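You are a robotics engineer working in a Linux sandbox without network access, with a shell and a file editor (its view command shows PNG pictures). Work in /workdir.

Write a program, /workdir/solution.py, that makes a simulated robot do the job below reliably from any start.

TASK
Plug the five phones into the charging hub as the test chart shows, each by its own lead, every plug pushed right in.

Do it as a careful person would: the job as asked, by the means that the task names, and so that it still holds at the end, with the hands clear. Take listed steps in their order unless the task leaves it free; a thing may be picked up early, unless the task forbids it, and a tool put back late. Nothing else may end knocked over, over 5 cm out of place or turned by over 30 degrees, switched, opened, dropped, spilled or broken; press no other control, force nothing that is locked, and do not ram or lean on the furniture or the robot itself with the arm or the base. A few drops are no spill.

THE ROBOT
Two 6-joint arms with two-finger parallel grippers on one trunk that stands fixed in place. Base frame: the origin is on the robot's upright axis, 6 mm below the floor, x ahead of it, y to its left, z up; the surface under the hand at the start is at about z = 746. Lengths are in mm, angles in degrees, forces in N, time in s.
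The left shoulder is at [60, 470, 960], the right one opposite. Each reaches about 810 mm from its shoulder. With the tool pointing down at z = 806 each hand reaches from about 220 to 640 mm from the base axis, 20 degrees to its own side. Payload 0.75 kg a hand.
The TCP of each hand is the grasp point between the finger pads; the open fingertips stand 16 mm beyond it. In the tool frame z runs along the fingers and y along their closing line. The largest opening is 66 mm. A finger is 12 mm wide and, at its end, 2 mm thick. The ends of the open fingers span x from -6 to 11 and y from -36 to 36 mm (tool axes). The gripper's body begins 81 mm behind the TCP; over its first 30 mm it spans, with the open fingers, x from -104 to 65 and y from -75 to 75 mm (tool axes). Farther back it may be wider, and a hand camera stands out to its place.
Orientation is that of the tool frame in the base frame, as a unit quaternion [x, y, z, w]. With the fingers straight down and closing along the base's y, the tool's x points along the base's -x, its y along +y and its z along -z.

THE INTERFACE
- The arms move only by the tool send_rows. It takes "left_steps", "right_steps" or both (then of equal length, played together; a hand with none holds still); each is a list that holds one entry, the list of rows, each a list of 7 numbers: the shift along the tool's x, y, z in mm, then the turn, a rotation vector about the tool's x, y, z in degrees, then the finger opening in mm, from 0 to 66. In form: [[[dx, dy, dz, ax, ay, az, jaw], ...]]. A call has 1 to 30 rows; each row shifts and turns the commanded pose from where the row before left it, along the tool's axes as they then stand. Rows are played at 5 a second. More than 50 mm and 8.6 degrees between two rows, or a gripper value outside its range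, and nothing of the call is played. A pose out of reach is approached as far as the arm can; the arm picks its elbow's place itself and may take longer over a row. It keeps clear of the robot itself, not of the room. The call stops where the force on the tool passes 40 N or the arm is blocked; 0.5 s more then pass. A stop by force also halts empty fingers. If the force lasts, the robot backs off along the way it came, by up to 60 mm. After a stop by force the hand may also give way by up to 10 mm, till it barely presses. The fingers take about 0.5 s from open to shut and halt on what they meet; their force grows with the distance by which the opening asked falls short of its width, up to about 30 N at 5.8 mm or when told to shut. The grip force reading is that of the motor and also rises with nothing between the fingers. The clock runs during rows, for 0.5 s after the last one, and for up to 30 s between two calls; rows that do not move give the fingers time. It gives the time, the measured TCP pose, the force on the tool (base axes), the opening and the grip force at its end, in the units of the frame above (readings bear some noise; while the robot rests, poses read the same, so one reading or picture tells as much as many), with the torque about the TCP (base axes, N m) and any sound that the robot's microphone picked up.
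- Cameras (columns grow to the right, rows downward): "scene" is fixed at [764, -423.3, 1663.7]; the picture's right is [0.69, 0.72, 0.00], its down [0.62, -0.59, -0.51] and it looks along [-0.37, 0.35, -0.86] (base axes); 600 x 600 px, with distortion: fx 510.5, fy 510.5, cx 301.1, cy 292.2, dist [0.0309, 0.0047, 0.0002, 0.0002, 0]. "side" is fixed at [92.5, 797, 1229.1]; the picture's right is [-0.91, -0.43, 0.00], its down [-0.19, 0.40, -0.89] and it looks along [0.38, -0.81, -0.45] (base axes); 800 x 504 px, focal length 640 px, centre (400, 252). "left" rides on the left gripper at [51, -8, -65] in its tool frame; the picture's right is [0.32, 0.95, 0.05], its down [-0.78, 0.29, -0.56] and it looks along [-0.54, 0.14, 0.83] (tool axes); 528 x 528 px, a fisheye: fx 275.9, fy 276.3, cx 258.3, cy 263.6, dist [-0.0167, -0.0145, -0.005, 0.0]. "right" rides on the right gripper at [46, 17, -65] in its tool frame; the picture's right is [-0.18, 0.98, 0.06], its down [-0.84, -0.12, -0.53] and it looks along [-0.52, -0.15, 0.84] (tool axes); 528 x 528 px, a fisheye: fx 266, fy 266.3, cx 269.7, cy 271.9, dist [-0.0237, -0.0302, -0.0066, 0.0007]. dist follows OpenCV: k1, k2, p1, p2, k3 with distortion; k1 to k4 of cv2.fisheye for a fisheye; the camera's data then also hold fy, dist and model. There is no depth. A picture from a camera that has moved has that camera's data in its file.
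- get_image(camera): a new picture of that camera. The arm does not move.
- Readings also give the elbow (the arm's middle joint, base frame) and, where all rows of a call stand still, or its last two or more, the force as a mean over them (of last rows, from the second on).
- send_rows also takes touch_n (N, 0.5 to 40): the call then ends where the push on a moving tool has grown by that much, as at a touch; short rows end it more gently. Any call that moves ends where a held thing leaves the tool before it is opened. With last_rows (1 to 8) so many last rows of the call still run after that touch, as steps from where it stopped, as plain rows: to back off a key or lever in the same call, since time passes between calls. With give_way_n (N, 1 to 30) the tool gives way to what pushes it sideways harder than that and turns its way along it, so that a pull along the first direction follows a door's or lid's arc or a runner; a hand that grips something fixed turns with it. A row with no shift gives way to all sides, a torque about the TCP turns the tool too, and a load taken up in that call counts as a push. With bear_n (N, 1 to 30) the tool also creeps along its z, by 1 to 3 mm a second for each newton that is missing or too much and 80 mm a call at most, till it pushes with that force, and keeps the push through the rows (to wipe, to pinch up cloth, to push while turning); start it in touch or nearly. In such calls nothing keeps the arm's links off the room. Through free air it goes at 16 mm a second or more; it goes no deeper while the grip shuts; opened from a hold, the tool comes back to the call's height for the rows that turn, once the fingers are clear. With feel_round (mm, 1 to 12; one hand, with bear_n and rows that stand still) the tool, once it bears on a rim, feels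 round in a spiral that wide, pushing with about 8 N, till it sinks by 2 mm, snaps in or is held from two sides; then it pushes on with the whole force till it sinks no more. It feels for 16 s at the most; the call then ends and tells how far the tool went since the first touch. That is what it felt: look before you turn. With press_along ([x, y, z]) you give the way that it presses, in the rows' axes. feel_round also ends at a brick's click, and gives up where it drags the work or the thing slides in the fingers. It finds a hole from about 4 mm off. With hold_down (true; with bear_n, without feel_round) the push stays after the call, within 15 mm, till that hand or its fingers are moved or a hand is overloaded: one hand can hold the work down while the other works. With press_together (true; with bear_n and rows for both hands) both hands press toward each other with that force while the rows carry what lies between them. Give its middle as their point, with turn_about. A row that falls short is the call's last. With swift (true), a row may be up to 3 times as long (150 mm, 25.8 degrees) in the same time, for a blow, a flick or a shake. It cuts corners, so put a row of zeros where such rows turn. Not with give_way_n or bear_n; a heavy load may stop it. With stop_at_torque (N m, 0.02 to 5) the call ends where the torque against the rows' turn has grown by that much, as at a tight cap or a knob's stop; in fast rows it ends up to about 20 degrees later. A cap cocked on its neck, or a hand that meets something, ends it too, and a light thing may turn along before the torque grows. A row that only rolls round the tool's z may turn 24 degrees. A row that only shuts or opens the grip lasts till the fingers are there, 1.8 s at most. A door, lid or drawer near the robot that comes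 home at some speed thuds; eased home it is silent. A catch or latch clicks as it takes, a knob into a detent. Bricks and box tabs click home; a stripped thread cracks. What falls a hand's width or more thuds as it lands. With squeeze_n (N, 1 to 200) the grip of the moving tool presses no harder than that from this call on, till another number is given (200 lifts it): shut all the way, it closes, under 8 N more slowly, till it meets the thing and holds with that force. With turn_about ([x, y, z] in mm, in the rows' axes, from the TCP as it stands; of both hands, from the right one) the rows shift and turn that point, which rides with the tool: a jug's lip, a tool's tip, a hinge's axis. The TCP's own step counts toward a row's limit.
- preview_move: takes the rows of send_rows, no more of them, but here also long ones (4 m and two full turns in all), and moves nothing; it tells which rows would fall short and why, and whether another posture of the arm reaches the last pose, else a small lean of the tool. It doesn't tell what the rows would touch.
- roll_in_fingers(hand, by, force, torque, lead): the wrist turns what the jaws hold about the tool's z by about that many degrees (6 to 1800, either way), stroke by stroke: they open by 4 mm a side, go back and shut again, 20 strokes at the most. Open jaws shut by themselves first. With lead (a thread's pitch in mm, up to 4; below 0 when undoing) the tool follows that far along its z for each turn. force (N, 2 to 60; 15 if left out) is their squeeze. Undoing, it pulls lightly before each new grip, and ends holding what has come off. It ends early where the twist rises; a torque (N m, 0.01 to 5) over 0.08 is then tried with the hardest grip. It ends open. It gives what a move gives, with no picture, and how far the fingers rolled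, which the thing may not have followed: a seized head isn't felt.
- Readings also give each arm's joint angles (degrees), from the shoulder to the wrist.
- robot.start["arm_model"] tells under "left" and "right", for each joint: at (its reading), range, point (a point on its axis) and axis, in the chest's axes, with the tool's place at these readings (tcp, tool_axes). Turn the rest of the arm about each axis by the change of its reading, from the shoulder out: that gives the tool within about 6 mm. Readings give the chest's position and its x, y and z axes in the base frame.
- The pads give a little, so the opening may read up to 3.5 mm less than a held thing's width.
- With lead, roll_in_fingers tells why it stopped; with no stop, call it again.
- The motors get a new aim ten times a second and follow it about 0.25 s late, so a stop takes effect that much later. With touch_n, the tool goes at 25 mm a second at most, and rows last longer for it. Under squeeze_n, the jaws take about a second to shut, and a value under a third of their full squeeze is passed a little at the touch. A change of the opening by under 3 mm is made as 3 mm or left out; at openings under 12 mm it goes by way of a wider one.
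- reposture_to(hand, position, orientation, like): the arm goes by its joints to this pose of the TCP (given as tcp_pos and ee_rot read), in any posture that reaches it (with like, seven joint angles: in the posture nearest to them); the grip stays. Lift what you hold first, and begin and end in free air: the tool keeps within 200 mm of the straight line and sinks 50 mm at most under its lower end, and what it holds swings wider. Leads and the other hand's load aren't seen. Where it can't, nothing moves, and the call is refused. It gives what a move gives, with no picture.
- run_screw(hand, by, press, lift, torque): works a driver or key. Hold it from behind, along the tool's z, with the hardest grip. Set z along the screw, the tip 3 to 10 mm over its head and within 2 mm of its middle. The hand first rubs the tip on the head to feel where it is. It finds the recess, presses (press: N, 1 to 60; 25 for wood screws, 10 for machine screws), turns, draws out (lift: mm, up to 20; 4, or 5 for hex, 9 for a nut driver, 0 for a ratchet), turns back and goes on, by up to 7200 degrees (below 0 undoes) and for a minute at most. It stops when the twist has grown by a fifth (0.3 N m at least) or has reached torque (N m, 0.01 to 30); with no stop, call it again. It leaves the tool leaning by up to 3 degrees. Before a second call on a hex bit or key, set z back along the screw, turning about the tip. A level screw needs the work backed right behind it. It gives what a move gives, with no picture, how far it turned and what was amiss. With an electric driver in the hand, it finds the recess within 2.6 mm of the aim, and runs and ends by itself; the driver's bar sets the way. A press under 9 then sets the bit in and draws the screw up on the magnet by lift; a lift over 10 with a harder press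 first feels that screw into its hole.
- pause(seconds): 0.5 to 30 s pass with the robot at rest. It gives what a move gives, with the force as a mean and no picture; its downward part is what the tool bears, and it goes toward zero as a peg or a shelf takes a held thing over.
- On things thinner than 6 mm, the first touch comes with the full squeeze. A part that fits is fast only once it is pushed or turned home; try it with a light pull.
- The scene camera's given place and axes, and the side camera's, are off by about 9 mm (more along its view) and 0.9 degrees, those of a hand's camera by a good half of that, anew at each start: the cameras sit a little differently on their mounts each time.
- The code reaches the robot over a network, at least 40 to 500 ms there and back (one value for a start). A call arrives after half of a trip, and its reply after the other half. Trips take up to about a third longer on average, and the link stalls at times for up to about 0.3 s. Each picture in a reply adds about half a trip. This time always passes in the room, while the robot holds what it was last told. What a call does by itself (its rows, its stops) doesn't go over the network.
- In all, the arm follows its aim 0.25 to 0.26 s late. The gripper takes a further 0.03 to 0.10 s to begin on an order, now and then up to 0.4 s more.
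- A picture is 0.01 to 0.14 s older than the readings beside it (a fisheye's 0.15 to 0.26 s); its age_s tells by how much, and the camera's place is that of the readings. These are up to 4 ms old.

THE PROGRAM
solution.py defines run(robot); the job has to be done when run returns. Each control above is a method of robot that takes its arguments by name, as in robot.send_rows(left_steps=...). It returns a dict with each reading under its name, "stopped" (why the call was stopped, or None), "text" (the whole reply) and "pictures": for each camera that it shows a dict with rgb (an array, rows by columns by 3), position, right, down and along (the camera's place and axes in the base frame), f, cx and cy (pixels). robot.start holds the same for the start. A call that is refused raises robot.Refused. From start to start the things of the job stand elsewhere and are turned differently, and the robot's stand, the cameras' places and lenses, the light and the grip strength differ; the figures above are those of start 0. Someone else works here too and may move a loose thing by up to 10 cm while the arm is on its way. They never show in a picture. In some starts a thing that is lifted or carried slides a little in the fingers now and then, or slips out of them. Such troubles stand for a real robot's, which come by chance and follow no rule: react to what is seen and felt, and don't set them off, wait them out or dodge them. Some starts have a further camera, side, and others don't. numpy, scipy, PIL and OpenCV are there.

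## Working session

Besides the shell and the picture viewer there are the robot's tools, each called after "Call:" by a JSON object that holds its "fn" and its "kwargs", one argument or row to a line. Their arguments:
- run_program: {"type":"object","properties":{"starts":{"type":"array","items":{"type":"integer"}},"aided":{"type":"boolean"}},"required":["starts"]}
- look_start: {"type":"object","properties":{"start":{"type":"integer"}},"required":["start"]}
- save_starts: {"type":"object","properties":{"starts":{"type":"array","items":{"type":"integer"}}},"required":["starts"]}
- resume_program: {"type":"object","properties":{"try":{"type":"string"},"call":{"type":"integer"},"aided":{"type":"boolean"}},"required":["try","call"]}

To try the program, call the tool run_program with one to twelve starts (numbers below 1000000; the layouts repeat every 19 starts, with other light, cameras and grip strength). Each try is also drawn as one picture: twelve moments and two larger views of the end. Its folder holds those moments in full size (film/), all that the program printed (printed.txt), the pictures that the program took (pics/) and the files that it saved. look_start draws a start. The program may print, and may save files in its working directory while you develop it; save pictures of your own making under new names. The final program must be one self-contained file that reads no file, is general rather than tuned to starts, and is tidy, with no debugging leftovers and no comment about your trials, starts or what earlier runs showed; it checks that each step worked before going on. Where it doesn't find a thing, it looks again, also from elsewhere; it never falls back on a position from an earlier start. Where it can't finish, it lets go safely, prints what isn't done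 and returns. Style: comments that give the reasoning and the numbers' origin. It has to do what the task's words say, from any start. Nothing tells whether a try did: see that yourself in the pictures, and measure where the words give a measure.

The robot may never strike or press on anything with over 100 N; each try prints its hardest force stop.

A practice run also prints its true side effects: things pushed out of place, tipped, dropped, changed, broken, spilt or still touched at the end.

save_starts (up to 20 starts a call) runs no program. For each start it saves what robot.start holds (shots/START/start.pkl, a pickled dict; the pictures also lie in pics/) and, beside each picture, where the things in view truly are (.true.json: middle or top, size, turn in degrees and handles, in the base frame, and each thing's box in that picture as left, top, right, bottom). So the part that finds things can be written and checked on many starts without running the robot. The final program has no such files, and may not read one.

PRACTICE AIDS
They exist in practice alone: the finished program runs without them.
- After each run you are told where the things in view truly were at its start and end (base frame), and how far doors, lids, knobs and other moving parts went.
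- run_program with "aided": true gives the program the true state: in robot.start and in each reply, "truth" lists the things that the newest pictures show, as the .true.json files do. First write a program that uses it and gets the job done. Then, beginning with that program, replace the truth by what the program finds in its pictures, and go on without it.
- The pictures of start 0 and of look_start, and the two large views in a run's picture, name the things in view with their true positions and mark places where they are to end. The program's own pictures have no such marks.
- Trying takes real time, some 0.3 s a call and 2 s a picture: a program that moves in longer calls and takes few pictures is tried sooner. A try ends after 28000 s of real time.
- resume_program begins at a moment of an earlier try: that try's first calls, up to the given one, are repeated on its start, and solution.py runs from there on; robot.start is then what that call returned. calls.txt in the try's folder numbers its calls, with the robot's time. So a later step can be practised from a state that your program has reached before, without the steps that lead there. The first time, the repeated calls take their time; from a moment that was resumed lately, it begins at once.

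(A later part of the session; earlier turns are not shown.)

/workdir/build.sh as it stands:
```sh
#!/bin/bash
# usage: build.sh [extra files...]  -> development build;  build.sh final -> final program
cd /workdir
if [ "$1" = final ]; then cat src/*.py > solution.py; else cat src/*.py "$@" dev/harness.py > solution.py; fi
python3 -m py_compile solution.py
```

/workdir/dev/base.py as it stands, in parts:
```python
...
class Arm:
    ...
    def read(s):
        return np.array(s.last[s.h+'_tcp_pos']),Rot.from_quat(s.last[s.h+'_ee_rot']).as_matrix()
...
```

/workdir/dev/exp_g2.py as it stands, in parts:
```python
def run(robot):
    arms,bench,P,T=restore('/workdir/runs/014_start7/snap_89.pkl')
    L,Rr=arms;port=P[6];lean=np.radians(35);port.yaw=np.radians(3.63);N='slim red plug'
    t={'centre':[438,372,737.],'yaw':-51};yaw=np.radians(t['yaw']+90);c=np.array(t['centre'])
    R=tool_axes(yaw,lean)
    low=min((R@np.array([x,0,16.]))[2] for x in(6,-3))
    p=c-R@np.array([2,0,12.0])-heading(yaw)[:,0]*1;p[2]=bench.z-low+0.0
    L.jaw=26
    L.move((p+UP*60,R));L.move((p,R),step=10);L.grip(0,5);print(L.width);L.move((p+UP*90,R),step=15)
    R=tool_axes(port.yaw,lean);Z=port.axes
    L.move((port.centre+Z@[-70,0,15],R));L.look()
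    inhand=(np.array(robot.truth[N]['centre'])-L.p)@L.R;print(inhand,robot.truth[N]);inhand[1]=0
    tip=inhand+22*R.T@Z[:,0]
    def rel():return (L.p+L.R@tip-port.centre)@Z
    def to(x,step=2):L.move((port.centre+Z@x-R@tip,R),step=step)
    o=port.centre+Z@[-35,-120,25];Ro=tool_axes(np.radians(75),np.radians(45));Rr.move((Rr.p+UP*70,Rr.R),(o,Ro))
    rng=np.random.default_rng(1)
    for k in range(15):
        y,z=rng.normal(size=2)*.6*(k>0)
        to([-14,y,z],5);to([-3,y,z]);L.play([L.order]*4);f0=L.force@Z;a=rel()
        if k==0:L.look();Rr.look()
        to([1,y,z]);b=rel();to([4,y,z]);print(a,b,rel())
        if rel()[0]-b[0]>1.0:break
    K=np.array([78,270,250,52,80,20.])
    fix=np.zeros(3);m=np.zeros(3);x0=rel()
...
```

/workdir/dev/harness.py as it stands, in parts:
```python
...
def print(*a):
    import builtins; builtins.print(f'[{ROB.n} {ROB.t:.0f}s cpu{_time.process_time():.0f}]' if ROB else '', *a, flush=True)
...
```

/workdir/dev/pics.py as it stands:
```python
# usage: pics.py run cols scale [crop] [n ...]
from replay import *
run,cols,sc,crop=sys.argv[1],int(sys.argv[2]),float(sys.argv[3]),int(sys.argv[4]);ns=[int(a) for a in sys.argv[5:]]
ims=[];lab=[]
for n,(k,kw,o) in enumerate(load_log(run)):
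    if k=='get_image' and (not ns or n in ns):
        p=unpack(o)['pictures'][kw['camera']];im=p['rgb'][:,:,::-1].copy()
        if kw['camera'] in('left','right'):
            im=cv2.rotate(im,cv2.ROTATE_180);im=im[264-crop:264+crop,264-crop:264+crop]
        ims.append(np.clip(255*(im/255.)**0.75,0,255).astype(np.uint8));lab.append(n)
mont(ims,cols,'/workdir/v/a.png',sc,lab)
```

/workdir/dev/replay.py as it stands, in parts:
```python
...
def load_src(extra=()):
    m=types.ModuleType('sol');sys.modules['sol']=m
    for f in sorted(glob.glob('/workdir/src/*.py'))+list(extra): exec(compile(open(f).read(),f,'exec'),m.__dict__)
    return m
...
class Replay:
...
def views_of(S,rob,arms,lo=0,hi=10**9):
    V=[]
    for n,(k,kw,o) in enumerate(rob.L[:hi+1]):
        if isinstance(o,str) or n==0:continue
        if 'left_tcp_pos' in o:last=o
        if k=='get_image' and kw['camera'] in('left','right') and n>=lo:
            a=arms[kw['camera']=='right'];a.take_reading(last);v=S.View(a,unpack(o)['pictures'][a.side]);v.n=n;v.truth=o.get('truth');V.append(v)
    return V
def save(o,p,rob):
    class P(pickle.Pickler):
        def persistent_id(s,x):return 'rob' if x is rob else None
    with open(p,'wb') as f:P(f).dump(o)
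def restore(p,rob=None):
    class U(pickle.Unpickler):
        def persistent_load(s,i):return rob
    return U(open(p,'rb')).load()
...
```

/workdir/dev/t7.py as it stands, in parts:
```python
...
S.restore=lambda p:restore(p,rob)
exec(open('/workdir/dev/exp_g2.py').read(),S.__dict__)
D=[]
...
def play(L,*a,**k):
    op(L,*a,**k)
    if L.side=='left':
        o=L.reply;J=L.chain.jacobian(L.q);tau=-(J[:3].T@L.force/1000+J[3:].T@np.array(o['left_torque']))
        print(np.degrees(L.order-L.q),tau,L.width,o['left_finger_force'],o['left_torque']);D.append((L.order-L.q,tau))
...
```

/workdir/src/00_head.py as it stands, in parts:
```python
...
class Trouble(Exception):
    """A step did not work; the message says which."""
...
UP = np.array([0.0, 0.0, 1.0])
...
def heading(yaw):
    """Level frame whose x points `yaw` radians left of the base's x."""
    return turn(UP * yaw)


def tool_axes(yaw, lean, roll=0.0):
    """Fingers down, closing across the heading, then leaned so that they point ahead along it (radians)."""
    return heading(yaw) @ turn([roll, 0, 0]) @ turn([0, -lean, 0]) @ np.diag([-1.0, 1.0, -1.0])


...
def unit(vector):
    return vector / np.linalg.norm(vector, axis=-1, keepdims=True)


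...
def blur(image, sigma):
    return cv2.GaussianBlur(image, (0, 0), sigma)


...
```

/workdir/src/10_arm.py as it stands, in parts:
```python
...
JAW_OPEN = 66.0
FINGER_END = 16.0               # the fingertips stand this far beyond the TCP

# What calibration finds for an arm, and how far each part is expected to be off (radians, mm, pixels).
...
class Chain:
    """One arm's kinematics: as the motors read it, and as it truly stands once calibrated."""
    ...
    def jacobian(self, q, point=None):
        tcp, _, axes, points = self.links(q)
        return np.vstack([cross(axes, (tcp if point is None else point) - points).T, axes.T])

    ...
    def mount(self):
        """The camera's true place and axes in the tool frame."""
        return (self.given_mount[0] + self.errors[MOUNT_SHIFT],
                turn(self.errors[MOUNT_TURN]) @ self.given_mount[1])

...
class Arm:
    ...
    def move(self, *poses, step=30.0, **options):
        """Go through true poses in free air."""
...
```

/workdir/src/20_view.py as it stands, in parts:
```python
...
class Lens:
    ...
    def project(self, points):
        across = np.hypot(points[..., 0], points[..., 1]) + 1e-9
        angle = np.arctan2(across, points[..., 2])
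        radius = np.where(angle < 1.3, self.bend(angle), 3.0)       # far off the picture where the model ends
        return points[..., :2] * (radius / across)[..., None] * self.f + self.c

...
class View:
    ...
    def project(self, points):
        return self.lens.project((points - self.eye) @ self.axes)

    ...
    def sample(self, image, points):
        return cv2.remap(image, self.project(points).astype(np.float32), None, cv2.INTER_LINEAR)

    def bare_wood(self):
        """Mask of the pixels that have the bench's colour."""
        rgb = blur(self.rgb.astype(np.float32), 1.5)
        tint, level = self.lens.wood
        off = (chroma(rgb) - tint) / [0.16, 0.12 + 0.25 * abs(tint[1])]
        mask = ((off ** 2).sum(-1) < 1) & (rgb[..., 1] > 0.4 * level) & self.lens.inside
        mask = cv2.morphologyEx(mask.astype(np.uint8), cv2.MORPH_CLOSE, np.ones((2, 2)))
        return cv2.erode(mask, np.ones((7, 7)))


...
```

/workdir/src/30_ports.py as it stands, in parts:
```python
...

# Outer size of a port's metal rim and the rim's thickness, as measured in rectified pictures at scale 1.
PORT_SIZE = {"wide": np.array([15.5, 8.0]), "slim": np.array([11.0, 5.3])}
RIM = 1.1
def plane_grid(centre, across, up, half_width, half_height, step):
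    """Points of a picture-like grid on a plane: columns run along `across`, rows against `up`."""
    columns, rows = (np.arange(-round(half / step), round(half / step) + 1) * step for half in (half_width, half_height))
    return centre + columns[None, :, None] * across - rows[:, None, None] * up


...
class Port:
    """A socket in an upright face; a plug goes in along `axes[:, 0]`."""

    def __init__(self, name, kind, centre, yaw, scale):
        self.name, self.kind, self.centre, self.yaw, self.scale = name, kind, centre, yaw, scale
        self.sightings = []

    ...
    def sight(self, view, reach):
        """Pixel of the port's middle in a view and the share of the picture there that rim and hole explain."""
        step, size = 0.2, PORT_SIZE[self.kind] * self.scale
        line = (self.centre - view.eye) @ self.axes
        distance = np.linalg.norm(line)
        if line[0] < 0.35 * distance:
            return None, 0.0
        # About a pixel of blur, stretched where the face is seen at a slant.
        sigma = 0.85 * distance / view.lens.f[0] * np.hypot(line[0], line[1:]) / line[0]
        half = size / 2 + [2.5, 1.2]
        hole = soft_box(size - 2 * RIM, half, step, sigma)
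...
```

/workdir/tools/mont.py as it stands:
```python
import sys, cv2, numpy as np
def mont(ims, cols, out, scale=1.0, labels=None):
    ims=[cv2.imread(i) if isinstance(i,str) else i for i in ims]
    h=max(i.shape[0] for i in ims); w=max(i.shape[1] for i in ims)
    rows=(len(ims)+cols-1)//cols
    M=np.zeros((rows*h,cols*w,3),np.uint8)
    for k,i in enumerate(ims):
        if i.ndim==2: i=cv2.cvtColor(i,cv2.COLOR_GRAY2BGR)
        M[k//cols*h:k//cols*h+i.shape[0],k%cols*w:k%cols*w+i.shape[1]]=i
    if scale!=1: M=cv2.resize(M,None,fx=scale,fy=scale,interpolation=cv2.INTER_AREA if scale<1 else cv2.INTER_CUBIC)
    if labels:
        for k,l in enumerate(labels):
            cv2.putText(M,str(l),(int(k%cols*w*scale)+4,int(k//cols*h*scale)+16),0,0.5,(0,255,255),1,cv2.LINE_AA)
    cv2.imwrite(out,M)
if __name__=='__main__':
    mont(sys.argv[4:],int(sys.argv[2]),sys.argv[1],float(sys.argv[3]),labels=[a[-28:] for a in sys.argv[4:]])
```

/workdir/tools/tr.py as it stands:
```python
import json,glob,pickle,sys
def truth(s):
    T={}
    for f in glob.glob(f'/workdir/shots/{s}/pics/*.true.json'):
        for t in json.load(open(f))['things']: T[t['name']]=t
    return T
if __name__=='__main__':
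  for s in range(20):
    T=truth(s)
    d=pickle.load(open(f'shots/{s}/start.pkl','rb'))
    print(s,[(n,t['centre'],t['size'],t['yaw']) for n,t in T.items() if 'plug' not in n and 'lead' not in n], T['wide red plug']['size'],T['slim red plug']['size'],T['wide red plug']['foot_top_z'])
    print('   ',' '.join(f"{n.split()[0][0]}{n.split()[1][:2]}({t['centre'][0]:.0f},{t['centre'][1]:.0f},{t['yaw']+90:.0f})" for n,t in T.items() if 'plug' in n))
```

```bash
cd /workdir && uniq runs/015_start7/out.txt | cut -c1-260 | head -50
```

```text
[3 262s cpu0] 11.5
[5 266s cpu0]    ROBOT: ['left hand out of reach, approached as far as the arm can: row 8 (row 8: the arm would meet the other arm; short by 4.0 mm and 1.0 degrees)']
[6 267s cpu0] Traceback (most recent call last):
  File "solution.py", line 722, in run
    try: _run(ROB)
         ~~~~^^^^^
  File "solution.py", line 651, in run
    L.move((port.centre+Z@[-70,0,15],R));L.look()
    ~~~~~~^^^^^^^^^^^^^^^^^^^^^^^^^^^^^^
  File "solution.py", line 299, in move
    self.play(orders + orders[-1:], **options)
    ~~~~~~~~~^^^^^^^^^^^^^^^^^^^^^^^^^^^^^^^^^
  File "solution.py", line 254, in play
    raise Trouble(f"the {self.side} arm was stopped ({why})")
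sol.Trouble: the left arm was stopped (out of reach)
```

```bash
cd /workdir && python3 - <<'E'
s=open('dev/exp_g2.py').read()
l="    o=port.centre+Z@[-35,-120,25];Ro=tool_axes(np.radians(75),np.radians(45));Rr.move((Rr.p+UP*70,Rr.R),(o,Ro))\n"
s=s.replace(l,'').replace("    L.jaw=26\n","    L.jaw=26;Z=port.axes\n"+l)
open('dev/exp_g2.py','w').write(s)
E
./build.sh dev/exp_g2.py
```

```text
(no output)
```

Call:
{"fn": "resume_program", "kwargs": {
  "try": "014_start7",
  "call": 211,
  "aided": true
}}

```text
start 7: the program ran to its end; ended at 308 s after 56 calls; force stops 0; side effects: none; picture: runs/016_start7/film.png
truly, at the start (base frame, mm): red test lead middle [337.0, 349.0, 735.0]; wide red plug middle [421.0, 450.0, 738.0], turned -57.0 degrees; slim red plug middle [443.0, 414.0, 737.0], turned -57.0 degrees; white test lead middle [403.0, 443.0, 737.0]; wide white plug middle [523.0, 405.0, 738.0], turned -117.0 degrees; slim white plug middle [503.0, 368.0, 737.0], turned -117.0 degrees; blue test lead middle [369.0, -238.0, 735.0]; wide blue plug middle [398.0, -129.0, 738.0], turned -49.0 degrees; slim blue plug middle [472.0, -139.0, 737.0], turned -27.0 degrees; yellow test lead middle [432.0, 526.0, 735.0]; wide yellow plug middle [551.0, 482.0, 738.0], turned -102.0 degrees; slim yellow plug middle [540.0, 465.0, 737.0], turned -120.0 degrees; grey test lead middle [571.0, -255.0, 735.0]; wide grey plug middle [709.0, -285.0, 738.0], turned -122.0 degrees; slim grey plug middle [653.0, -337.0, 737.0], turned -92.0 degrees; purple phone middle [574.0, -1.0, 802.0], turned -86.0 degrees
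truly, at the end (base frame, mm): red test lead middle [366.0, 233.0, 758.0]; wide red plug middle [413.0, 185.0, 758.0], turned -86.0 degrees; slim red plug middle [481.0, 162.0, 802.0], turned -86.0 degrees; white test lead middle [394.0, 311.0, 738.0]; wide white plug middle [479.0, 423.0, 738.0], turned -43.0 degrees; slim white plug middle [502.0, 359.0, 737.0], turned -56.0 degrees; blue test lead middle [369.0, -238.0, 735.0]; wide blue plug middle [398.0, -129.0, 738.0], turned -49.0 degrees; yellow test lead middle [432.0, 526.0, 735.0]; wide yellow plug middle [551.0, 482.0, 738.0], turned -102.0 degrees; slim yellow plug middle [540.0, 465.0, 737.0], turned -120.0 degrees; wide grey plug middle [709.0, -285.0, 738.0], turned -122.0 degrees; slim grey plug middle [653.0, -337.0, 737.0], turned -92.0 degrees; black phone middle [564.0, 167.0, 802.0], turned -86.0 degrees; green phone middle [569.0, 83.0, 802.0], turned -86.0 degrees; purple phone middle [574.0, -1.0, 802.0], turned -86.0 degrees
```

```bash
cd /workdir && uniq runs/016_start7/out.txt | cut -c1-260 | head -50
```

```text
[4 265s cpu0] 11.5
[7 270s cpu1] [ 4.64 -0.05 17.82] {'name': 'slim red plug', 'centre': [433.0, 160.0, 800.0], 'size': [12.0, 7.0, 39.0], 'yaw': -87.0, 'tilt': 90, 'foot_top_z': [796.0, 804.0]}
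[14 280s cpu1] [-2.95 -0.51  0.06] [-0.77 -1.15 -0.05] [ 0.39 -1.79 -0.37]
[17 282s cpu1] 2 [ 0.39 -1.79 -0.37] [-0.16  0.23  0.06] [-4.29  0.52  1.38] [-21.01  -2.    -0.76] 90 -86.0 [0. 0. 0.] [564.0, 167.0, 802.0]
[20 284s cpu1] 4 [ 0.48 -1.8  -0.39] [ 0.12  0.32 -0.13] [-5.19  1.27  0.92] [-21.01  -2.    -0.76] 90 -86.0 [0. 0. 0.] [564.0, 167.0, 802.0]
[23 286s cpu1] 6 [ 0.81 -1.56 -0.38] [0.   0.25 0.07] [-6.8  -0.17  0.53] [-20.95  -1.    -0.76] 90 -86.0 [0.   0.02 0.04] [564.0, 167.0, 802.0]
[26 288s cpu1] 8 [ 0.91 -1.5  -0.47] [ 0.14  0.23 -0.08] [-8.78  0.94  0.15] [-20.95  -1.    -0.76] 90 -86.0 [ 0.   -0.31  0.06] [564.0, 167.0, 802.0]
[29 290s cpu1] 10 [ 2.71 -0.72 -0.48] [ 0.04  0.05 -0.03] [-8.94  0.03 -0.15] [-18.89  -0.13  -0.76] 90 -86.0 [ 0.   -0.74  0.22] [564.0, 167.0, 802.0]
[32 292s cpu1] 12 [ 3.84 -0.64 -0.24] [ 0.11 -0.01 -0.18] [-10.85   2.51  -1.  ] [-17.89  -0.2    0.24] 90 -86.0 [ 0.   -2.35  0.38] [564.0, 167.0, 803.0]
[33 294s cpu1]    ROBOT: ['heard: snap']
[35 294s cpu1] 14 [ 6.87 -1.11  0.84] [ 0.04 -0.07 -0.27] [-12.11   3.87  -0.8 ] [-14.9   -0.39   0.24] 90 -86.0 [ 0.   -4.06  0.19] [564.0, 167.0, 803.0]
[38 296s cpu1] 16 [ 7.04 -1.27 -0.72] [ 0.21  0.08 -0.65] [-15.49   5.63   1.09] [-14.9   -0.39  -0.76] 90 -86.0 [ 0.   -5.08 -1.63] [564.0, 167.0, 802.0]
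[41 298s cpu1] 18 [ 7.43 -1.37 -0.85] [ 0.38  0.14 -0.72] [-18.83   7.21   2.01] [-14.9   -0.39  -0.76] 90 -86.0 [ 0.   -5.86 -1.09] [564.0, 167.0, 802.0]
[44 300s cpu1] 20 [ 8.04 -1.42 -0.62] [ 0.23  0.1  -0.65] [-18.57   6.57   0.08] [-14.9   -0.39  -0.76] 90 -86.0 [ 0.   -6.48 -0.36] [564.0, 167.0, 802.0]
[47 302s cpu1] 8 [ 8.14 -1.27 -0.62] [ 0.14  0.11 -0.49] [-11.12   9.73   3.18] [-14.9   -0.39  -0.76] 90 -86.0 [ 0.   -7.02  0.01] [564.0, 167.0, 802.0]
[50 305s cpu2] 0 [ 7.96 -1.02 -0.43] [ 0.23  0.1  -0.46] [ 1.44 -2.35 -0.09] [-14.9   -0.39  -0.76] 90 -86.0 [ 0.   -7.79  0.39] [564.0, 167.0, 802.0]
[50 305s cpu2] snapshot 50
[53 306s cpu2] [ 8.2  -0.5  -0.42] [-14.9   -0.39  -0.76]
[56 308s cpu2] [ 8.55  0.66 50.25] [-14.9   -0.39  -0.76]
[56 308s cpu2] snapshot 56
```

```bash
cd /workdir/dev; cat > t9.py <<'E'
from replay import *
from tr import truth
S=load_src()
class R0:pass
for s in range(19):
    r=R0();r.start=pickle.load(open(f'/workdir/shots/{s}/start.pkl','rb'));T=truth(s)
    ch={k:S.Chain(r.start,k) for k in('left','right')}
    ph=[t for t in T.values() if 'phone' in t['name']]
    if not ph:print(s,'nophone');continue
    ph=ph[0];yaw=np.radians(ph['yaw']+90);Z=S.heading(yaw);sc=ph['size'][1]/135;z=T['wide red plug']['foot_top_z'][0]
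    idx=['pink','black','green','purple','orange'].index(ph['name'].split()[0])
    c=np.array(ph['centre'])+Z@[0,(idx-2)*ph['size'][1]*.6,0];c[2]=z
    out=[]
    for k,(col,pi) in enumerate(zip('red white blue yellow grey'.split(),[1,0,3,2,4])):
        for kind in('wide','slim'):
            t=T.get(f'{kind} {col} plug')
            if t is None:continue
            port=c+Z@([-132-16,(2-k)*56,25] if kind=='wide' else [-66*sc-15,(2-pi)*81*sc,69])
            def room(a,p,y,l):
                R=S.tool_axes(y,np.radians(l));return ch[a].room(np.array(p)-R[:,2]*15,R)
            ls=range(-30,41,5)
            pk={a:np.array([room(a,t['centre'],np.radians(t['yaw']+90),l) for l in ls]) for a in ch}
            ins={a:np.array([room(a,port,yaw,l) if l>=15 else -90 for l in ls]) for a in ch}
            b=max((min(pk[a][i],ins[a][i]),a[0],l) for a in ch for i,l in enumerate(ls))
            if b[0]<5:out.append(f"{kind[0]}{col[:2]}:{b[0]:.0f}{b[1]}{b[2]} pk{max(pk[a].max() for a in ch):.0f} in{ins['left'].max():.0f}/{ins['right'].max():.0f}"+(f" {t['centre'][:2]}{t['yaw']+90}" if max(pk[a].max() for a in ch)<3 else ''))
    print(s,c[:2].round(),round(np.degrees(yaw)),' | '.join(out))
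print(np.degrees(ch['left'].range))
E
python3 t9.py
```

```text
0 [570. -39.] 6 wye:-90r40 pk39 in-90/32 | sye:-90r40 pk37 in-90/27 | sgr:3r40 pk3 in-90/33 [724.0, -282.0]49.0
1 [576. -45.] -4 sbl:3r15 pk38 in-90/31 | wye:-2l40 pk34 in-2/29
2 [564.  -6.] 6 wye:-90r40 pk41 in-90/29
3 [507. -21.] 3 wye:-6l20 pk39 in3/33
4 [587. -58.] -4 wye:-90r40 pk35 in-90/31 | sye:-16l35 pk31 in3/23
5 [614.  44.] 7 wye:1l40 pk30 in1/20 | sye:2l20 pk29 in13/4
6 [575. -87.] -4 wye:-90r40 pk-90 in-90/33 [756.0, 394.0]-52.0 | sye:-90r40 pk3 in-90/28
7 [568.  83.] 4 wbl:-2r25 pk30 in27/4 | wgr:-3r40 pk-3 in7/24 [709.0, -285.0]-32.0
8 [ 575. -185.] -7 sre:-90r40 pk-0 in-90/27 [661.0, 129.0]8.0 | wwh:2r40 pk34 in-90/31 | wye:-90r40 pk25 in-90/24 | sye:-90r40 pk20 in-90/32
9 [582. -41.] 1 wye:-90r40 pk-90 in-90/29 [700.0, 270.0]-75.0 | sye:2l40 pk14 in2/23
10 [600.  66.] 5 wbl:1r25 pk28 in22/7
11 [579.  28.] 2 wye:3l15 pk37 in11/24
12 [597. -54.] -5 wye:-90r40 pk34 in-90/27 | sye:3l40 pk36 in3/19
13 [521.  80.] 4 
14 [548. -55.] -1 wye:-90r40 pk18 in-90/32
15 [556. -59.] 4 wye:-90r40 pk33 in-90/29 | sye:-90r40 pk33 in-90/29
16 [528. -86.] -6 wye:-90r40 pk7 in-90/32 | sye:3l35 pk20 in7/31
17 [546. -15.] 1 wye:3l30 pk27 in5/31
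18 [541. -47.] -6 wye:0l35 pk0 in6/31 [670.0, 316.0]51.0
[[-175.  175.]
 [-104.   70.]
 [   2.  178.]
 [-175.  175.]
 [-105.  126.]
 [-175.  175.]]
```

```bash
cd /workdir && cp dev/exp_g2.py dev/exp_push.py && cat > dev/exp_g2.py <<'E'
def run(robot):
    arms,bench,P,T=restore('/workdir/runs/008_start7/snap_14.pkl')
    L,A=arms
    L.move((L.p+[-10,0,15],L.R));d=np.radians([0,0,0,0,0,1.25])
    for j in (0,1,2,3,4):
        for sg in (1,-1):
            q0=L.q.copy();out=[];o0=L.order.copy()
            st=0.1 if j in(1,2) else 0.06
            for k in range(20 if sg<0 else 16):
                o=L.order.copy();o[j]+=sg*np.radians(st);L.play([o+d,o]);out.append(np.degrees(L.q-q0)[j])
            print(j,sg,'lag0 %.2f'%np.degrees(o0-q0)[j],' '.join('%.2f'%x for x in out),np.degrees(L.q-q0))
    port=P[4];lean=np.radians(30);port.yaw=np.radians(3.63)
    R=tool_axes(port.yaw,lean);Z=port.axes
    tip=np.array([-2,0,16.]);A.jaw=0
    def to(x,step=2):A.move((port.centre+Z@x-R@tip,R),step=step)
    A.move((A.p+[-20,-120,30],A.R));to([-40,20,0],30);to([-5,20,0],10);to([1,20,0])
    K=np.array([78,270,250,52,80,20.]);rng=np.random.default_rng(0)
    base=A.order.copy();D=[]
    J=A.chain.jacobian(A.q,A.p+A.R@tip)
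    for k in range(40):
        F=rng.uniform(5,16);f=Z@np.r_[F,rng.uniform(-.3,.3,2)*F];m=rng.normal(size=3)*.1
        o=base+(J[:3].T@f/1000+J[3:].T@m)/K
        A.play([(o+A.order)/2,o+d]+[o]*8)
        Jt=A.chain.jacobian(A.q);tau=-(Jt[:3].T@A.force/1000+Jt[3:].T@np.array(A.reply['right_torque']))
        D.append((A.order,A.q,tau))
    np.save('D.npy',D);D=np.array(D);e=D[:,0]-D[:,1];t=D[:,2]
    for j in range(6):c=np.polyfit(e[:,j],t[:,j],1);print(c,(np.polyval(c,e[:,j])-t[:,j]).std())
E
./build.sh dev/exp_g2.py
```

```text
(no output)
```

Call:
{"fn": "resume_program", "kwargs": {
  "try": "008_start7",
  "call": 122,
  "aided": true
}}

```text
start 7: the program ran to its end; ended at 483 s after 225 calls; force stops 0; side effects: tr red lead a is still touched; picture: runs/017_start7/film.png
truly, at the start (base frame, mm): red test lead middle [337.0, 349.0, 735.0]; wide red plug middle [421.0, 450.0, 738.0], turned -57.0 degrees; slim red plug middle [443.0, 414.0, 737.0], turned -57.0 degrees; white test lead middle [403.0, 443.0, 737.0]; wide white plug middle [523.0, 405.0, 738.0], turned -117.0 degrees; slim white plug middle [503.0, 368.0, 737.0], turned -117.0 degrees; blue test lead middle [369.0, -238.0, 735.0]; wide blue plug middle [398.0, -129.0, 738.0], turned -49.0 degrees; slim blue plug middle [472.0, -139.0, 737.0], turned -27.0 degrees; yellow test lead middle [432.0, 526.0, 735.0]; wide yellow plug middle [551.0, 482.0, 738.0], turned -102.0 degrees; slim yellow plug middle [540.0, 465.0, 737.0], turned -120.0 degrees; grey test lead middle [571.0, -255.0, 735.0]; wide grey plug middle [709.0, -285.0, 738.0], turned -122.0 degrees; slim grey plug middle [653.0, -337.0, 737.0], turned -92.0 degrees; purple phone middle [574.0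, -1.0, 802.0], turned -86.0 degrees
truly, at the end (base frame, mm): red test lead middle [320.0, 289.0, 742.0]; wide red plug middle [379.0, 186.0, 775.0], turned -87.0 degrees; slim red plug middle [438.0, 373.0, 737.0], turned -52.0 degrees; white test lead middle [386.0, 329.0, 737.0]; wide white plug middle [496.0, 408.0, 738.0], turned -65.0 degrees; slim white plug middle [502.0, 358.0, 737.0], turned -63.0 degrees; blue test lead middle [369.0, -238.0, 735.0]; wide blue plug middle [398.0, -129.0, 738.0], turned -49.0 degrees; slim blue plug middle [472.0, -139.0, 737.0], turned -27.0 degrees; yellow test lead middle [432.0, 526.0, 735.0]; wide yellow plug middle [551.0, 482.0, 738.0], turned -102.0 degrees; slim yellow plug middle [540.0, 465.0, 737.0], turned -120.0 degrees; grey test lead middle [571.0, -255.0, 735.0]; wide grey plug middle [709.0, -285.0, 738.0], turned -122.0 degrees; slim grey plug middle [653.0, -337.0, 737.0], turned -92.0 degrees; purple phone middle [574.0, -1.0, 802.0], turned -86.0 degrees
```

```bash
cd /workdir && uniq runs/017_start7/out.txt | cut -c1-260 | head -50
```

```text
[17 194s cpu1] 0 1 lag0 0.37 0.01 0.08 0.08 0.10 0.10 0.30 0.32 0.30 0.31 0.53 0.54 0.65 0.67 0.67 0.81 0.84 [ 0.84 -0.31  0.14  0.27  0.27 -0.31]
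[37 215s cpu1] 0 -1 lag0 0.49 0.03 0.03 0.02 0.04 0.02 0.03 0.00 0.02 -0.06 -0.13 -0.14 -0.19 -0.29 -0.34 -0.42 -0.45 -0.53 -0.60 -0.65 -0.85 [-0.85  0.08 -0.05  0.32 -0.11 -0.4 ]
[53 232s cpu1] 1 1 lag0 -0.87 0.01 -0.01 -0.02 -0.01 -0.01 -0.01 -0.02 -0.02 -0.03 -0.03 0.08 0.02 0.11 0.28 0.29 0.41 [ 0.02  0.41  0.1  -0.34  0.22  0.77]
[73 253s cpu1] 1 -1 lag0 0.32 0.01 0.00 0.02 0.02 0.02 0.05 0.05 0.06 0.01 0.01 0.07 0.01 -0.08 -0.17 -0.19 -0.32 -0.40 -0.51 -0.60 -0.77 [-0.07 -0.77  0.09  0.22 -0.08 -0.18]
[89 270s cpu1] 2 1 lag0 0.18 0.02 0.07 0.08 0.11 0.12 0.36 0.49 0.55 0.58 0.66 0.89 0.93 0.96 0.97 1.07 1.24 [-0.04  0.    1.24 -0.31 -0.13 -0.17]
[109 291s cpu1] 2 -1 lag0 0.54 0.06 0.04 0.07 0.02 0.01 0.04 0.05 -0.14 -0.31 -0.29 -0.32 -0.57 -0.54 -0.68 -0.71 -1.08 -1.07 -1.05 -1.14 -1.36 [-0.   -0.02 -1.36  0.74  0.29 -0.71]
[125 308s cpu1] 3 1 lag0 -0.01 -0.50 -0.01 0.17 0.09 -0.15 0.03 0.25 -0.02 0.43 -0.02 0.15 0.55 0.59 0.56 0.08 0.39 [ 0.01 -0.08 -0.08  0.39  0.05  0.57]
[145 329s cpu1] 3 -1 lag0 0.56 0.28 -0.30 0.48 -0.17 -0.29 0.05 -0.55 -0.24 -0.73 -0.42 -0.64 -0.48 -0.40 -0.53 -0.74 -0.62 -1.01 -1.25 -0.95 -1.04 [-0.01  0.04 -0.02 -1.04 -0.1   0.  ]
[161 346s cpu1] 4 1 lag0 -0.60 0.06 0.12 0.39 0.35 0.24 0.34 0.58 0.57 0.66 0.82 0.78 0.76 1.08 0.82 0.95 1.04 [-0.02  0.01 -0.   -0.28  1.04  0.1 ]
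[181 367s cpu1] 4 -1 lag0 -0.68 -0.02 -0.18 -0.14 -0.16 -0.47 -0.49 -0.46 -0.40 -0.46 -0.87 -0.47 -0.77 -0.95 -0.76 -0.77 -1.18 -1.22 -0.98 -1.17 -1.30 [ 0.01 -0.    0.    0.57 -1.3  -0.51]
[225 483s cpu1] [75.11 -0.06] 0.4147822091644199
[225 483s cpu1] [264.64  -0.13] 0.8726772875362229
[225 483s cpu1] [265.74  -1.09] 0.5821355166211056
[225 483s cpu1] [55.56  0.04] 0.1287370633773879
[225 483s cpu1] [83.67 -0.07] 0.21863748597730298
[225 483s cpu1] [ 2.85 -0.04] 0.03376900514342972
```

```bash
cd /workdir/dev; cat > t4.py <<'E'
from replay import *
S=load_src()
ims=[]
for run in ['007_start7','007_start1']:
    arms,bench,V,P=restore(f'/workdir/v/{run}_p.pkl')
    for a in arms:
        own=[v for v in V if v.side==a.side and v.width>60];v=own[0]
        M=np.mean([v.rgb for v in own],0).astype(np.float32)
        for sg in(1,-1):
            G=S.plane_grid(np.array([0,sg*33,-25.]),np.array([1.,0,0]),np.array([0,0,-1.]),45,50,1/3)
            im=np.clip(255*(v.sample(M,v.tcp+G@v.tool.T)/200)**.6,0,255).astype(np.uint8)[:,:,::-1].copy()
            im[15::30,15::30]=(0,0,255);im[16::30,15::30]=(0,0,255);im[223:228,133:138]=(0,255,0)
            ims.append(im)
mont(ims,4,'/workdir/v/a.png')
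E
python3 t4.py
```

```text
(no output)
```

View /workdir/v/a.png

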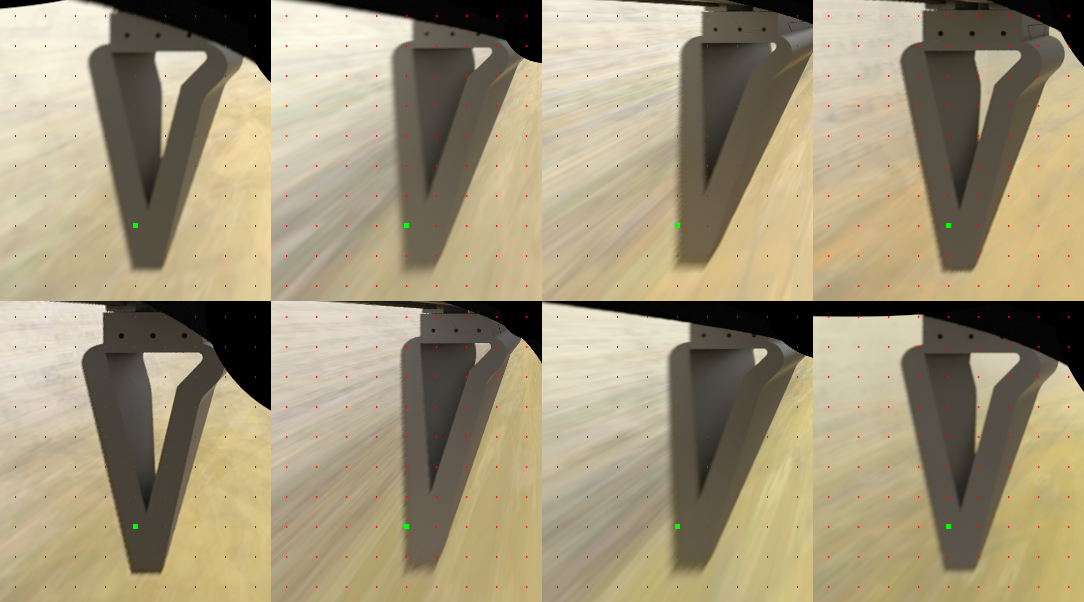

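```bash
cd /workdir; python3 - <<'E'
s=open('src/20_view.py').read()
s=s.replace('''    def bare_wood(self):''','''    def unblocked(self, margin=4):
        """Mask of the pixels that show the room and not the hand's own fingers."""
        mask = self.lens.inside.astype(np.uint8)
        eye, axes = self.chain.mount()
        pairs = np.array(list(itertools.combinations(range(len(FINGER)), 2)))
        shares = np.linspace(0, 1, 12)[:, None, None]
        for sense in (1, -1):
            corners = ((FINGER + [0, self.width / 2, 0]) * [1, sense, 1] - eye) @ axes
            flat = corners[:, :2] / np.maximum(corners[:, 2:], 1.0)
            hull = np.c_[cv2.convexHull(flat.astype(np.float32))[:, 0]]
            hull = unit(np.c_[hull, np.ones(len(hull))])
            outline = (hull + shares * (np.roll(hull, -1, 0) - hull)).transpose(1, 0, 2).reshape(-1, 3)
            cv2.fillPoly(mask, [self.lens.project(outline).round().astype(np.int32)], 0)
        return cv2.erode(mask, np.ones((2 * margin + 1,) * 2))

    def bare_wood(self):''').replace("        pairs = np.array(list(itertools.combinations(range(len(FINGER)), 2)))\n","").replace("np.c_[cv2.convexHull(flat.astype(np.float32))[:, 0]]","cv2.convexHull(flat.astype(np.float32))[:, 0]")
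open('src/20_view.py','w').write(s)
s=open('src/10_arm.py').read()
s=s.replace("FINGER_END = 16.0               # the fingertips stand this far beyond the TCP\n","""# Corners of a finger in the tool frame, y counted from its pad; traced from the hand cameras' pictures.
FINGER = np.array([[x, y, 16.0] for x in (8.3, -2.3) for y in (0, 2)]
                  + [[x, y, -52.0] for x in (30, -25) for y in (6, 26)] + [[-25, y, -85.0] for y in (6, 45)])
""")
open('src/10_arm.py','w').write(s)
E
cd dev; cat > t4.py <<'E'
from replay import *
S=load_src()
ims=[]
def ov(v):
    im=v.rgb[:,:,::-1].copy();im=np.clip(255*(im/255.)**.7,0,255).astype(np.uint8);m=v.unblocked(0);im[m!=cv2.erode(m,np.ones((3,3)))]=(0,255,0);return cv2.rotate(im,cv2.ROTATE_180)
arms,bench,V,P=restore(f'/workdir/v/007_start7_p.pkl')
for a in arms:
    ims+=[ov([v for v in V if v.side==a.side][k]) for k in(7,-1)]
rob=Replay('016_start7');V=views_of(S,rob,arms);ims+=[ov(V[0]),ov(V[1])]
mont(ims,3,'/workdir/v/a.png',.7)
E
python3 t4.py
```

```text
(no output)
```

View /workdir/v/a.png

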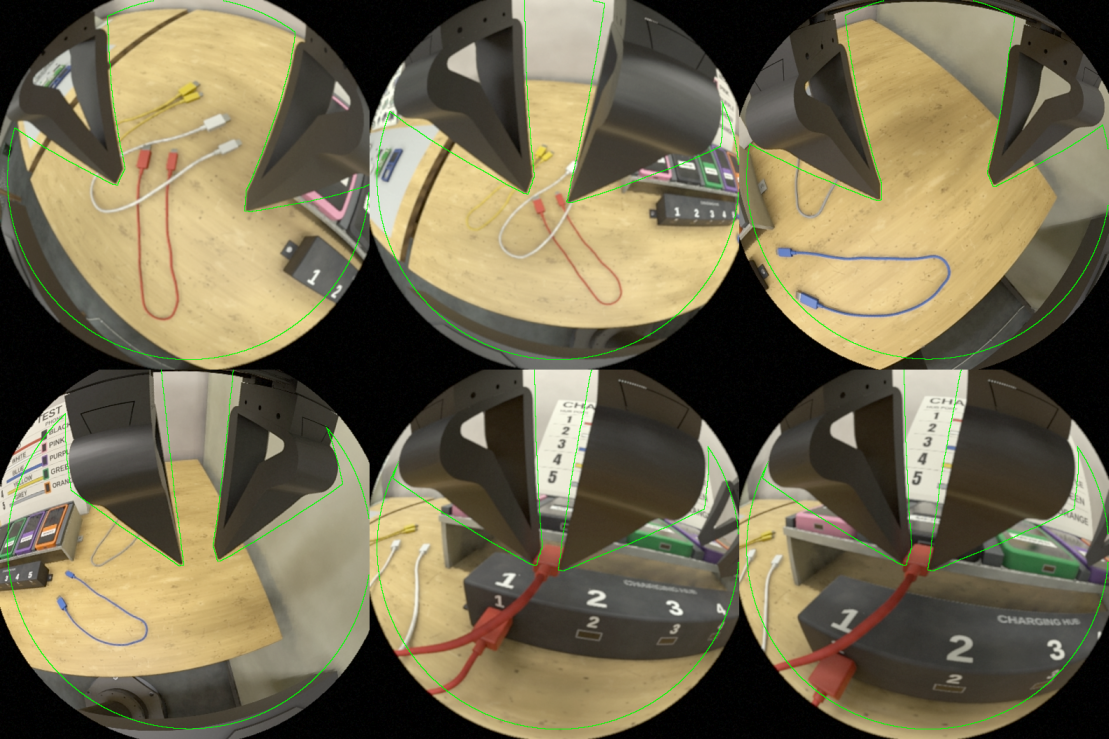

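```bash
cd /workdir; cat >> src/30_ports.py <<'E'
E
python3 - <<'E'
s=open('/workdir/src/30_ports.py').read().rstrip('\n')+'''

    def triangulate(self, views, reach):
        """Cross the sight lines; False unless two or more agree and differ enough in direction."""
        near = [view for view in views if np.linalg.norm(view.eye - self.centre) < 230 and view.shows(self.centre, 14)]
        seen = [(view, pixel) for view in near for pixel, share in [self.sight(view, reach)] if share > 0.45]
        while len(seen) >= 2:
            fit = least_squares(lambda x: np.concatenate([view.project(x) - pixel for view, pixel in seen]),
                                self.centre, loss="soft_l1", f_scale=0.5)
            misses = np.linalg.norm(fit.fun.reshape(-1, 2), axis=1)
            if misses.max() < 0.9:
                lines = unit(np.array([fit.x - view.eye for view, _ in seen]))
                if (lines @ lines.T).min() > np.cos(np.radians(12)):
                    return False
                self.centre, self.sightings = fit.x, [view for view, _ in seen]
                return True
            del seen[misses.argmax()]
        return False


def mosaic(views, points):
    """The views blended on a level grid; the nearest and steepest count most. Also gives their weight."""
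    total, weights = np.zeros(points.shape, np.float32), np.zeros(points.shape[:2], np.float32)
    for view in views:
        pixels, line = view.project(points).astype(np.float32), view.eye - points
        weight = cv2.remap(view.unblocked(), pixels, None, cv2.INTER_NEAREST) * (200 * line[..., 2] / (line ** 2).sum(-1)) ** 4
        total += cv2.remap(view.rgb, pixels, None, cv2.INTER_LINEAR) * weight[..., None]
        weights += weight
    return total / (weights[..., None] + 1e-9), weights


class Station:
    """The hub with the rack of phones and the chart behind it.

    Its frame stands on the bench under the middle port, x into the hub. The sizes here were measured in the
    pictures; they only say where to look and what to keep clear of, as each port is then triangulated.
    """

    HUB_TOP, HUB_PORT_HEIGHT, DIGIT_SETBACK = 39.0, 25.0, 16.0
    PHONE_PITCH, PHONE_SETBACK, PHONE_PORT_HEIGHT = 82.0, 64.0, 68.0

    def __init__(self, views, bench_z):
        digits = self.find_digits(views, bench_z + self.HUB_TOP)
        along = digits[0] - digits[-1]
        self.yaw = np.arctan2(-along[0], along[1])
        self.origin = digits.mean(0) - self.axes @ [self.DIGIT_SETBACK, 0, self.HUB_TOP]
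        pitch = np.linalg.norm(along) / 4
        self.hub = [Port(f"hub port {k + 1}", "wide", self.at(0, (2 - k) * pitch, self.HUB_PORT_HEIGHT), self.yaw)
                    for k in range(5)]
        self.phones = [Port(f"phone {k + 1}", "slim", self.at(self.PHONE_SETBACK, (2 - k) * self.PHONE_PITCH,
                                                              self.PHONE_PORT_HEIGHT), self.yaw) for k in range(5)]

    @property
    def axes(self):
        return heading(self.yaw)

    def at(self, x, y, z):
        return self.origin + self.axes @ [x, y, z]

    def local(self, points):
        return (points - self.origin) @ self.axes

    @staticmethod
    def find_digits(views, z):
        """The five numbers on the hub, from the left: white spots on black, in a row at equal steps."""
        step = 2.0
        points = plane_grid(np.array([480.0, 0, z]), np.array([0, -1.0, 0]), np.array([1.0, 0, 0]), 520, 220, step)
        rgb, weight = mosaic(views, points)
        ground = cv2.morphologyEx(rgb.max(-1), cv2.MORPH_OPEN, np.ones((9, 9)))
        ground = cv2.dilate(ground, np.ones((9, 9)))
        white = rgb.min(-1)
        score = (blur(white, 2.0) - blur(white, 6.0)) * (ground < 0.6 * np.median(rgb[weight > 0].max(-1)))
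        rows, columns = np.nonzero((score == cv2.dilate(score, np.ones((11, 11)))) & (score > 5))
        strongest = np.argsort(-score[rows, columns])[:40]
        spots, strength = points[rows, columns][strongest], score[rows, columns][strongest]
        best, best_strength = None, 0.0
        for first, last in itertools.permutations(spots, 2):
            along = first - last
            if 185 < np.linalg.norm(along) < 265 and along[1] > abs(along[0]):
                gaps = np.linalg.norm(np.linspace(first, last, 5)[:, None] - spots, axis=-1)
                chosen = gaps.argmin(1)
                if gaps.min(1).max() < 6 and strength[chosen].min() > best_strength:
                    best, best_strength = spots[chosen], strength[chosen].min()
        if best is None:
            raise Trouble("the hub was not found")
        return best

    def settle(self):
        """Take the frame from the triangulated ports, and move the ports not seen yet into line with them."""
        for row in (self.hub, self.phones):
            known = [k for k in range(5) if row[k].sightings]
            if len(known) >= 2:
                step, first = np.polyfit(known, [row[k].centre for k in known], 1)
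                for k, port in enumerate(row):
                    port.yaw = np.arctan2(step[0], -step[1])
                    if k not in known:
                        port.centre = first + k * step
        self.yaw = self.hub[2].yaw
        self.origin[:2] = self.hub[2].centre[:2]

    def clearance(self, points):
        """Least distance of the points from hub, rack and chart, with boxes for them."""
        x, y, z = self.local(points).T
        y = np.abs(y)
        hub = np.max([-x, x - 58, y - 145, z - 42], 0)
        rack = np.max([55 - x, x - 225, y - 222, z - 80], 0)
        chart = np.max([215 + 0.2 * z - x, y - 200, z - 330], 0)
        return np.min([hub, rack, chart])


'''
s=s.replace("def __init__(self, name, kind, centre, yaw, scale):\n        self.name, self.kind, self.centre, self.yaw, self.scale = name, kind, centre, yaw, scale","def __init__(self, name, kind, centre, yaw):\n        self.name, self.kind, self.centre, self.yaw = name, kind, centre, yaw").replace("PORT_SIZE[self.kind] * self.scale","PORT_SIZE[self.kind]").replace(" at scale 1","").replace("[15.5, 8.0]","[15.9, 8.3]").replace("[11.0, 5.3]","[11.3, 5.4]")
open('/workdir/src/30_ports.py','w').write(s)
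s=open('/workdir/src/20_view.py').read()
s=s.replace('''    def bare_wood(self):''','''    def shows(self, point, margin=4):
        return bool(self.sample(self.unblocked(margin), point[None, None])[0, 0])

    def bare_wood(self):''')
open('/workdir/src/20_view.py','w').write(s)
E
cd dev; cat > t3.py <<'E'
from replay import *
import time
S=load_src();ims=[]
for run in['007_start7','007_start1']:
    arms,bench,V=restore(f'/workdir/v/{run}.pkl')
    t=time.time();st=S.Station([v for v in bench.views if abs(v.eye[1])<320 and v.eye[0]<420],bench.z);print(time.time()-t,st.origin,np.degrees(st.yaw))
    arms,bench,V,P=restore(f'/workdir/v/{run}_p.pkl')
    for p,q in zip(st.hub+st.phones,P):
        d=(q.centre-p.centre)@st.axes;print(d,p.triangulate(bench.views[28:],np.array([12,7])),len(p.sightings),q.centre-p.centre)
    st.settle();print(time.time()-t)
    for v in bench.views:
        if v.n in(27,71,81):
            l=np.radians(18);G=S.plane_grid(st.at(240+150*np.sin(l),0,150*np.cos(l)),-st.axes[:,1],st.axes@[np.sin(l),0,np.cos(l)],220,170,1.1)
            ims.append(v.sample(v.rgb,G)[:,:,::-1])
mont(ims,3,'../v/a.png')
E
python3 t3.py
```

```text
0.17647814750671387 [433.64  74.46 733.75] 4.085616779974877
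[ 3.05 -0.11 -0.43] True 4 [ 0.03 -0.04 -0.  ]
[ 2.55  0.09 -0.34] True 6 [ 0.04  0.01 -0.04]
[ 2.12  0.3  -0.36] True 4 [ 0.03  0.02 -0.03]
[ 1.7   0.51 -0.42] True 6 [-0.  0. -0.]
[ 1.21  0.75 -0.42] True 4 [ 0. -0.  0.]
[5.15 4.71 0.8 ] True 4 [-0.1  -0.    0.07]
[4.37 2.21 1.01] True 7 [0.   0.   0.01]
[ 3.64 -0.18  0.95] True 8 [-0.07  0.02 -0.  ]
[ 3.   -2.62  0.95] True 7 [-0.08  0.03  0.04]
[ 2.46 -5.11  0.85] True 4 [ 0.01  0.01 -0.01]
0.49733614921569824
0.14435863494873047 [441.23 -36.6  737.77] -3.576334374997351
[2.84 0.26 0.04] True 3 [ 0.08 -0.   -0.07]
[2.06 0.48 0.17] True 6 [ 0.01  0.02 -0.02]
[1.28 0.61 0.3 ] True 7 [-0.01 -0.01  0.01]
[0.59 0.84 0.21] True 6 [-0.01 -0.01  0.02]
[-0.16  1.05  0.18] True 5 [-0.07 -0.03  0.05]
[3.66 7.82 2.65] True 3 [-0.06  0.06  0.01]
[2.46 3.76 2.87] True 6 [-0.14  0.02  0.07]
[ 1.53 -0.19  2.76] True 11 [-0.04  0.03 -0.  ]
[ 0.36 -4.1   2.77] True 8 [-0.1   0.04  0.05]
[-0.49 -8.06  2.63] True 4 [-0.01 -0.    0.  ]
0.4863131046295166
```

View /workdir/v/a.png

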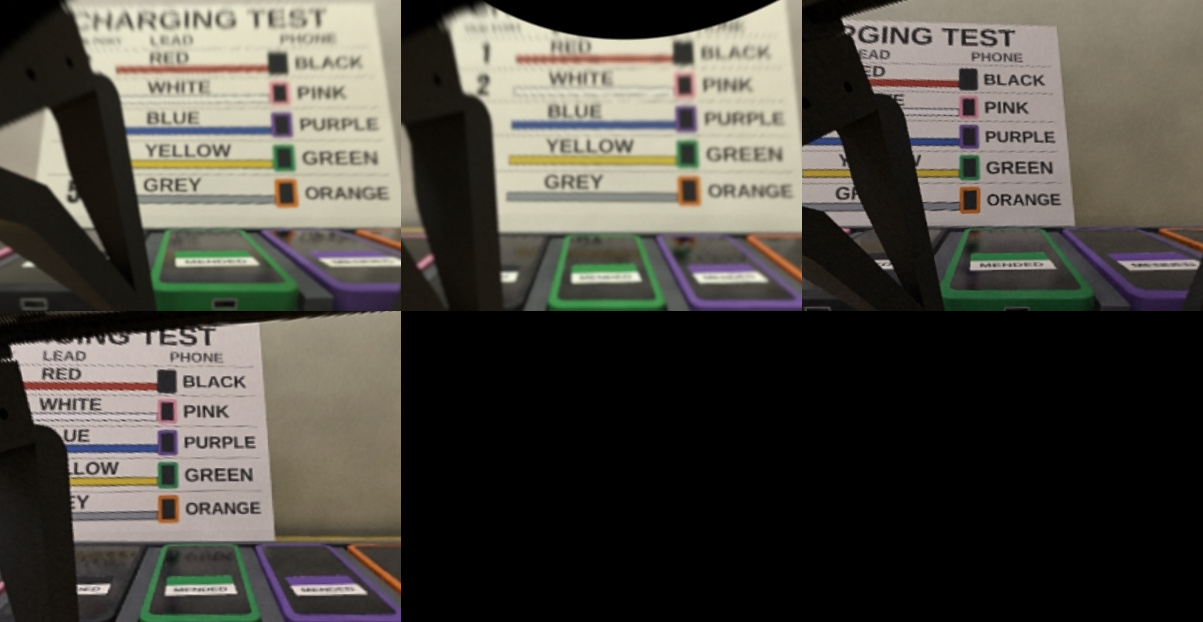

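```bash
cd /workdir; python3 dev/pics.py 008_start7 1 1 264 14; cp v/a.png v/b.png; python3 dev/pics.py 016_start7 1 1 264 56; ls runs/016_start7/film; python3 tools/mont.py v/a.png 2 1 v/b.png v/a.png
```

```text
00_254s.png
01_254s.png
02_270s.png
03_270s.png
04_270s.png
05_286s.png
06_286s.png
07_302s.png
08_302s.png
09_302s.png
10_308s.png
11_308s.png
```

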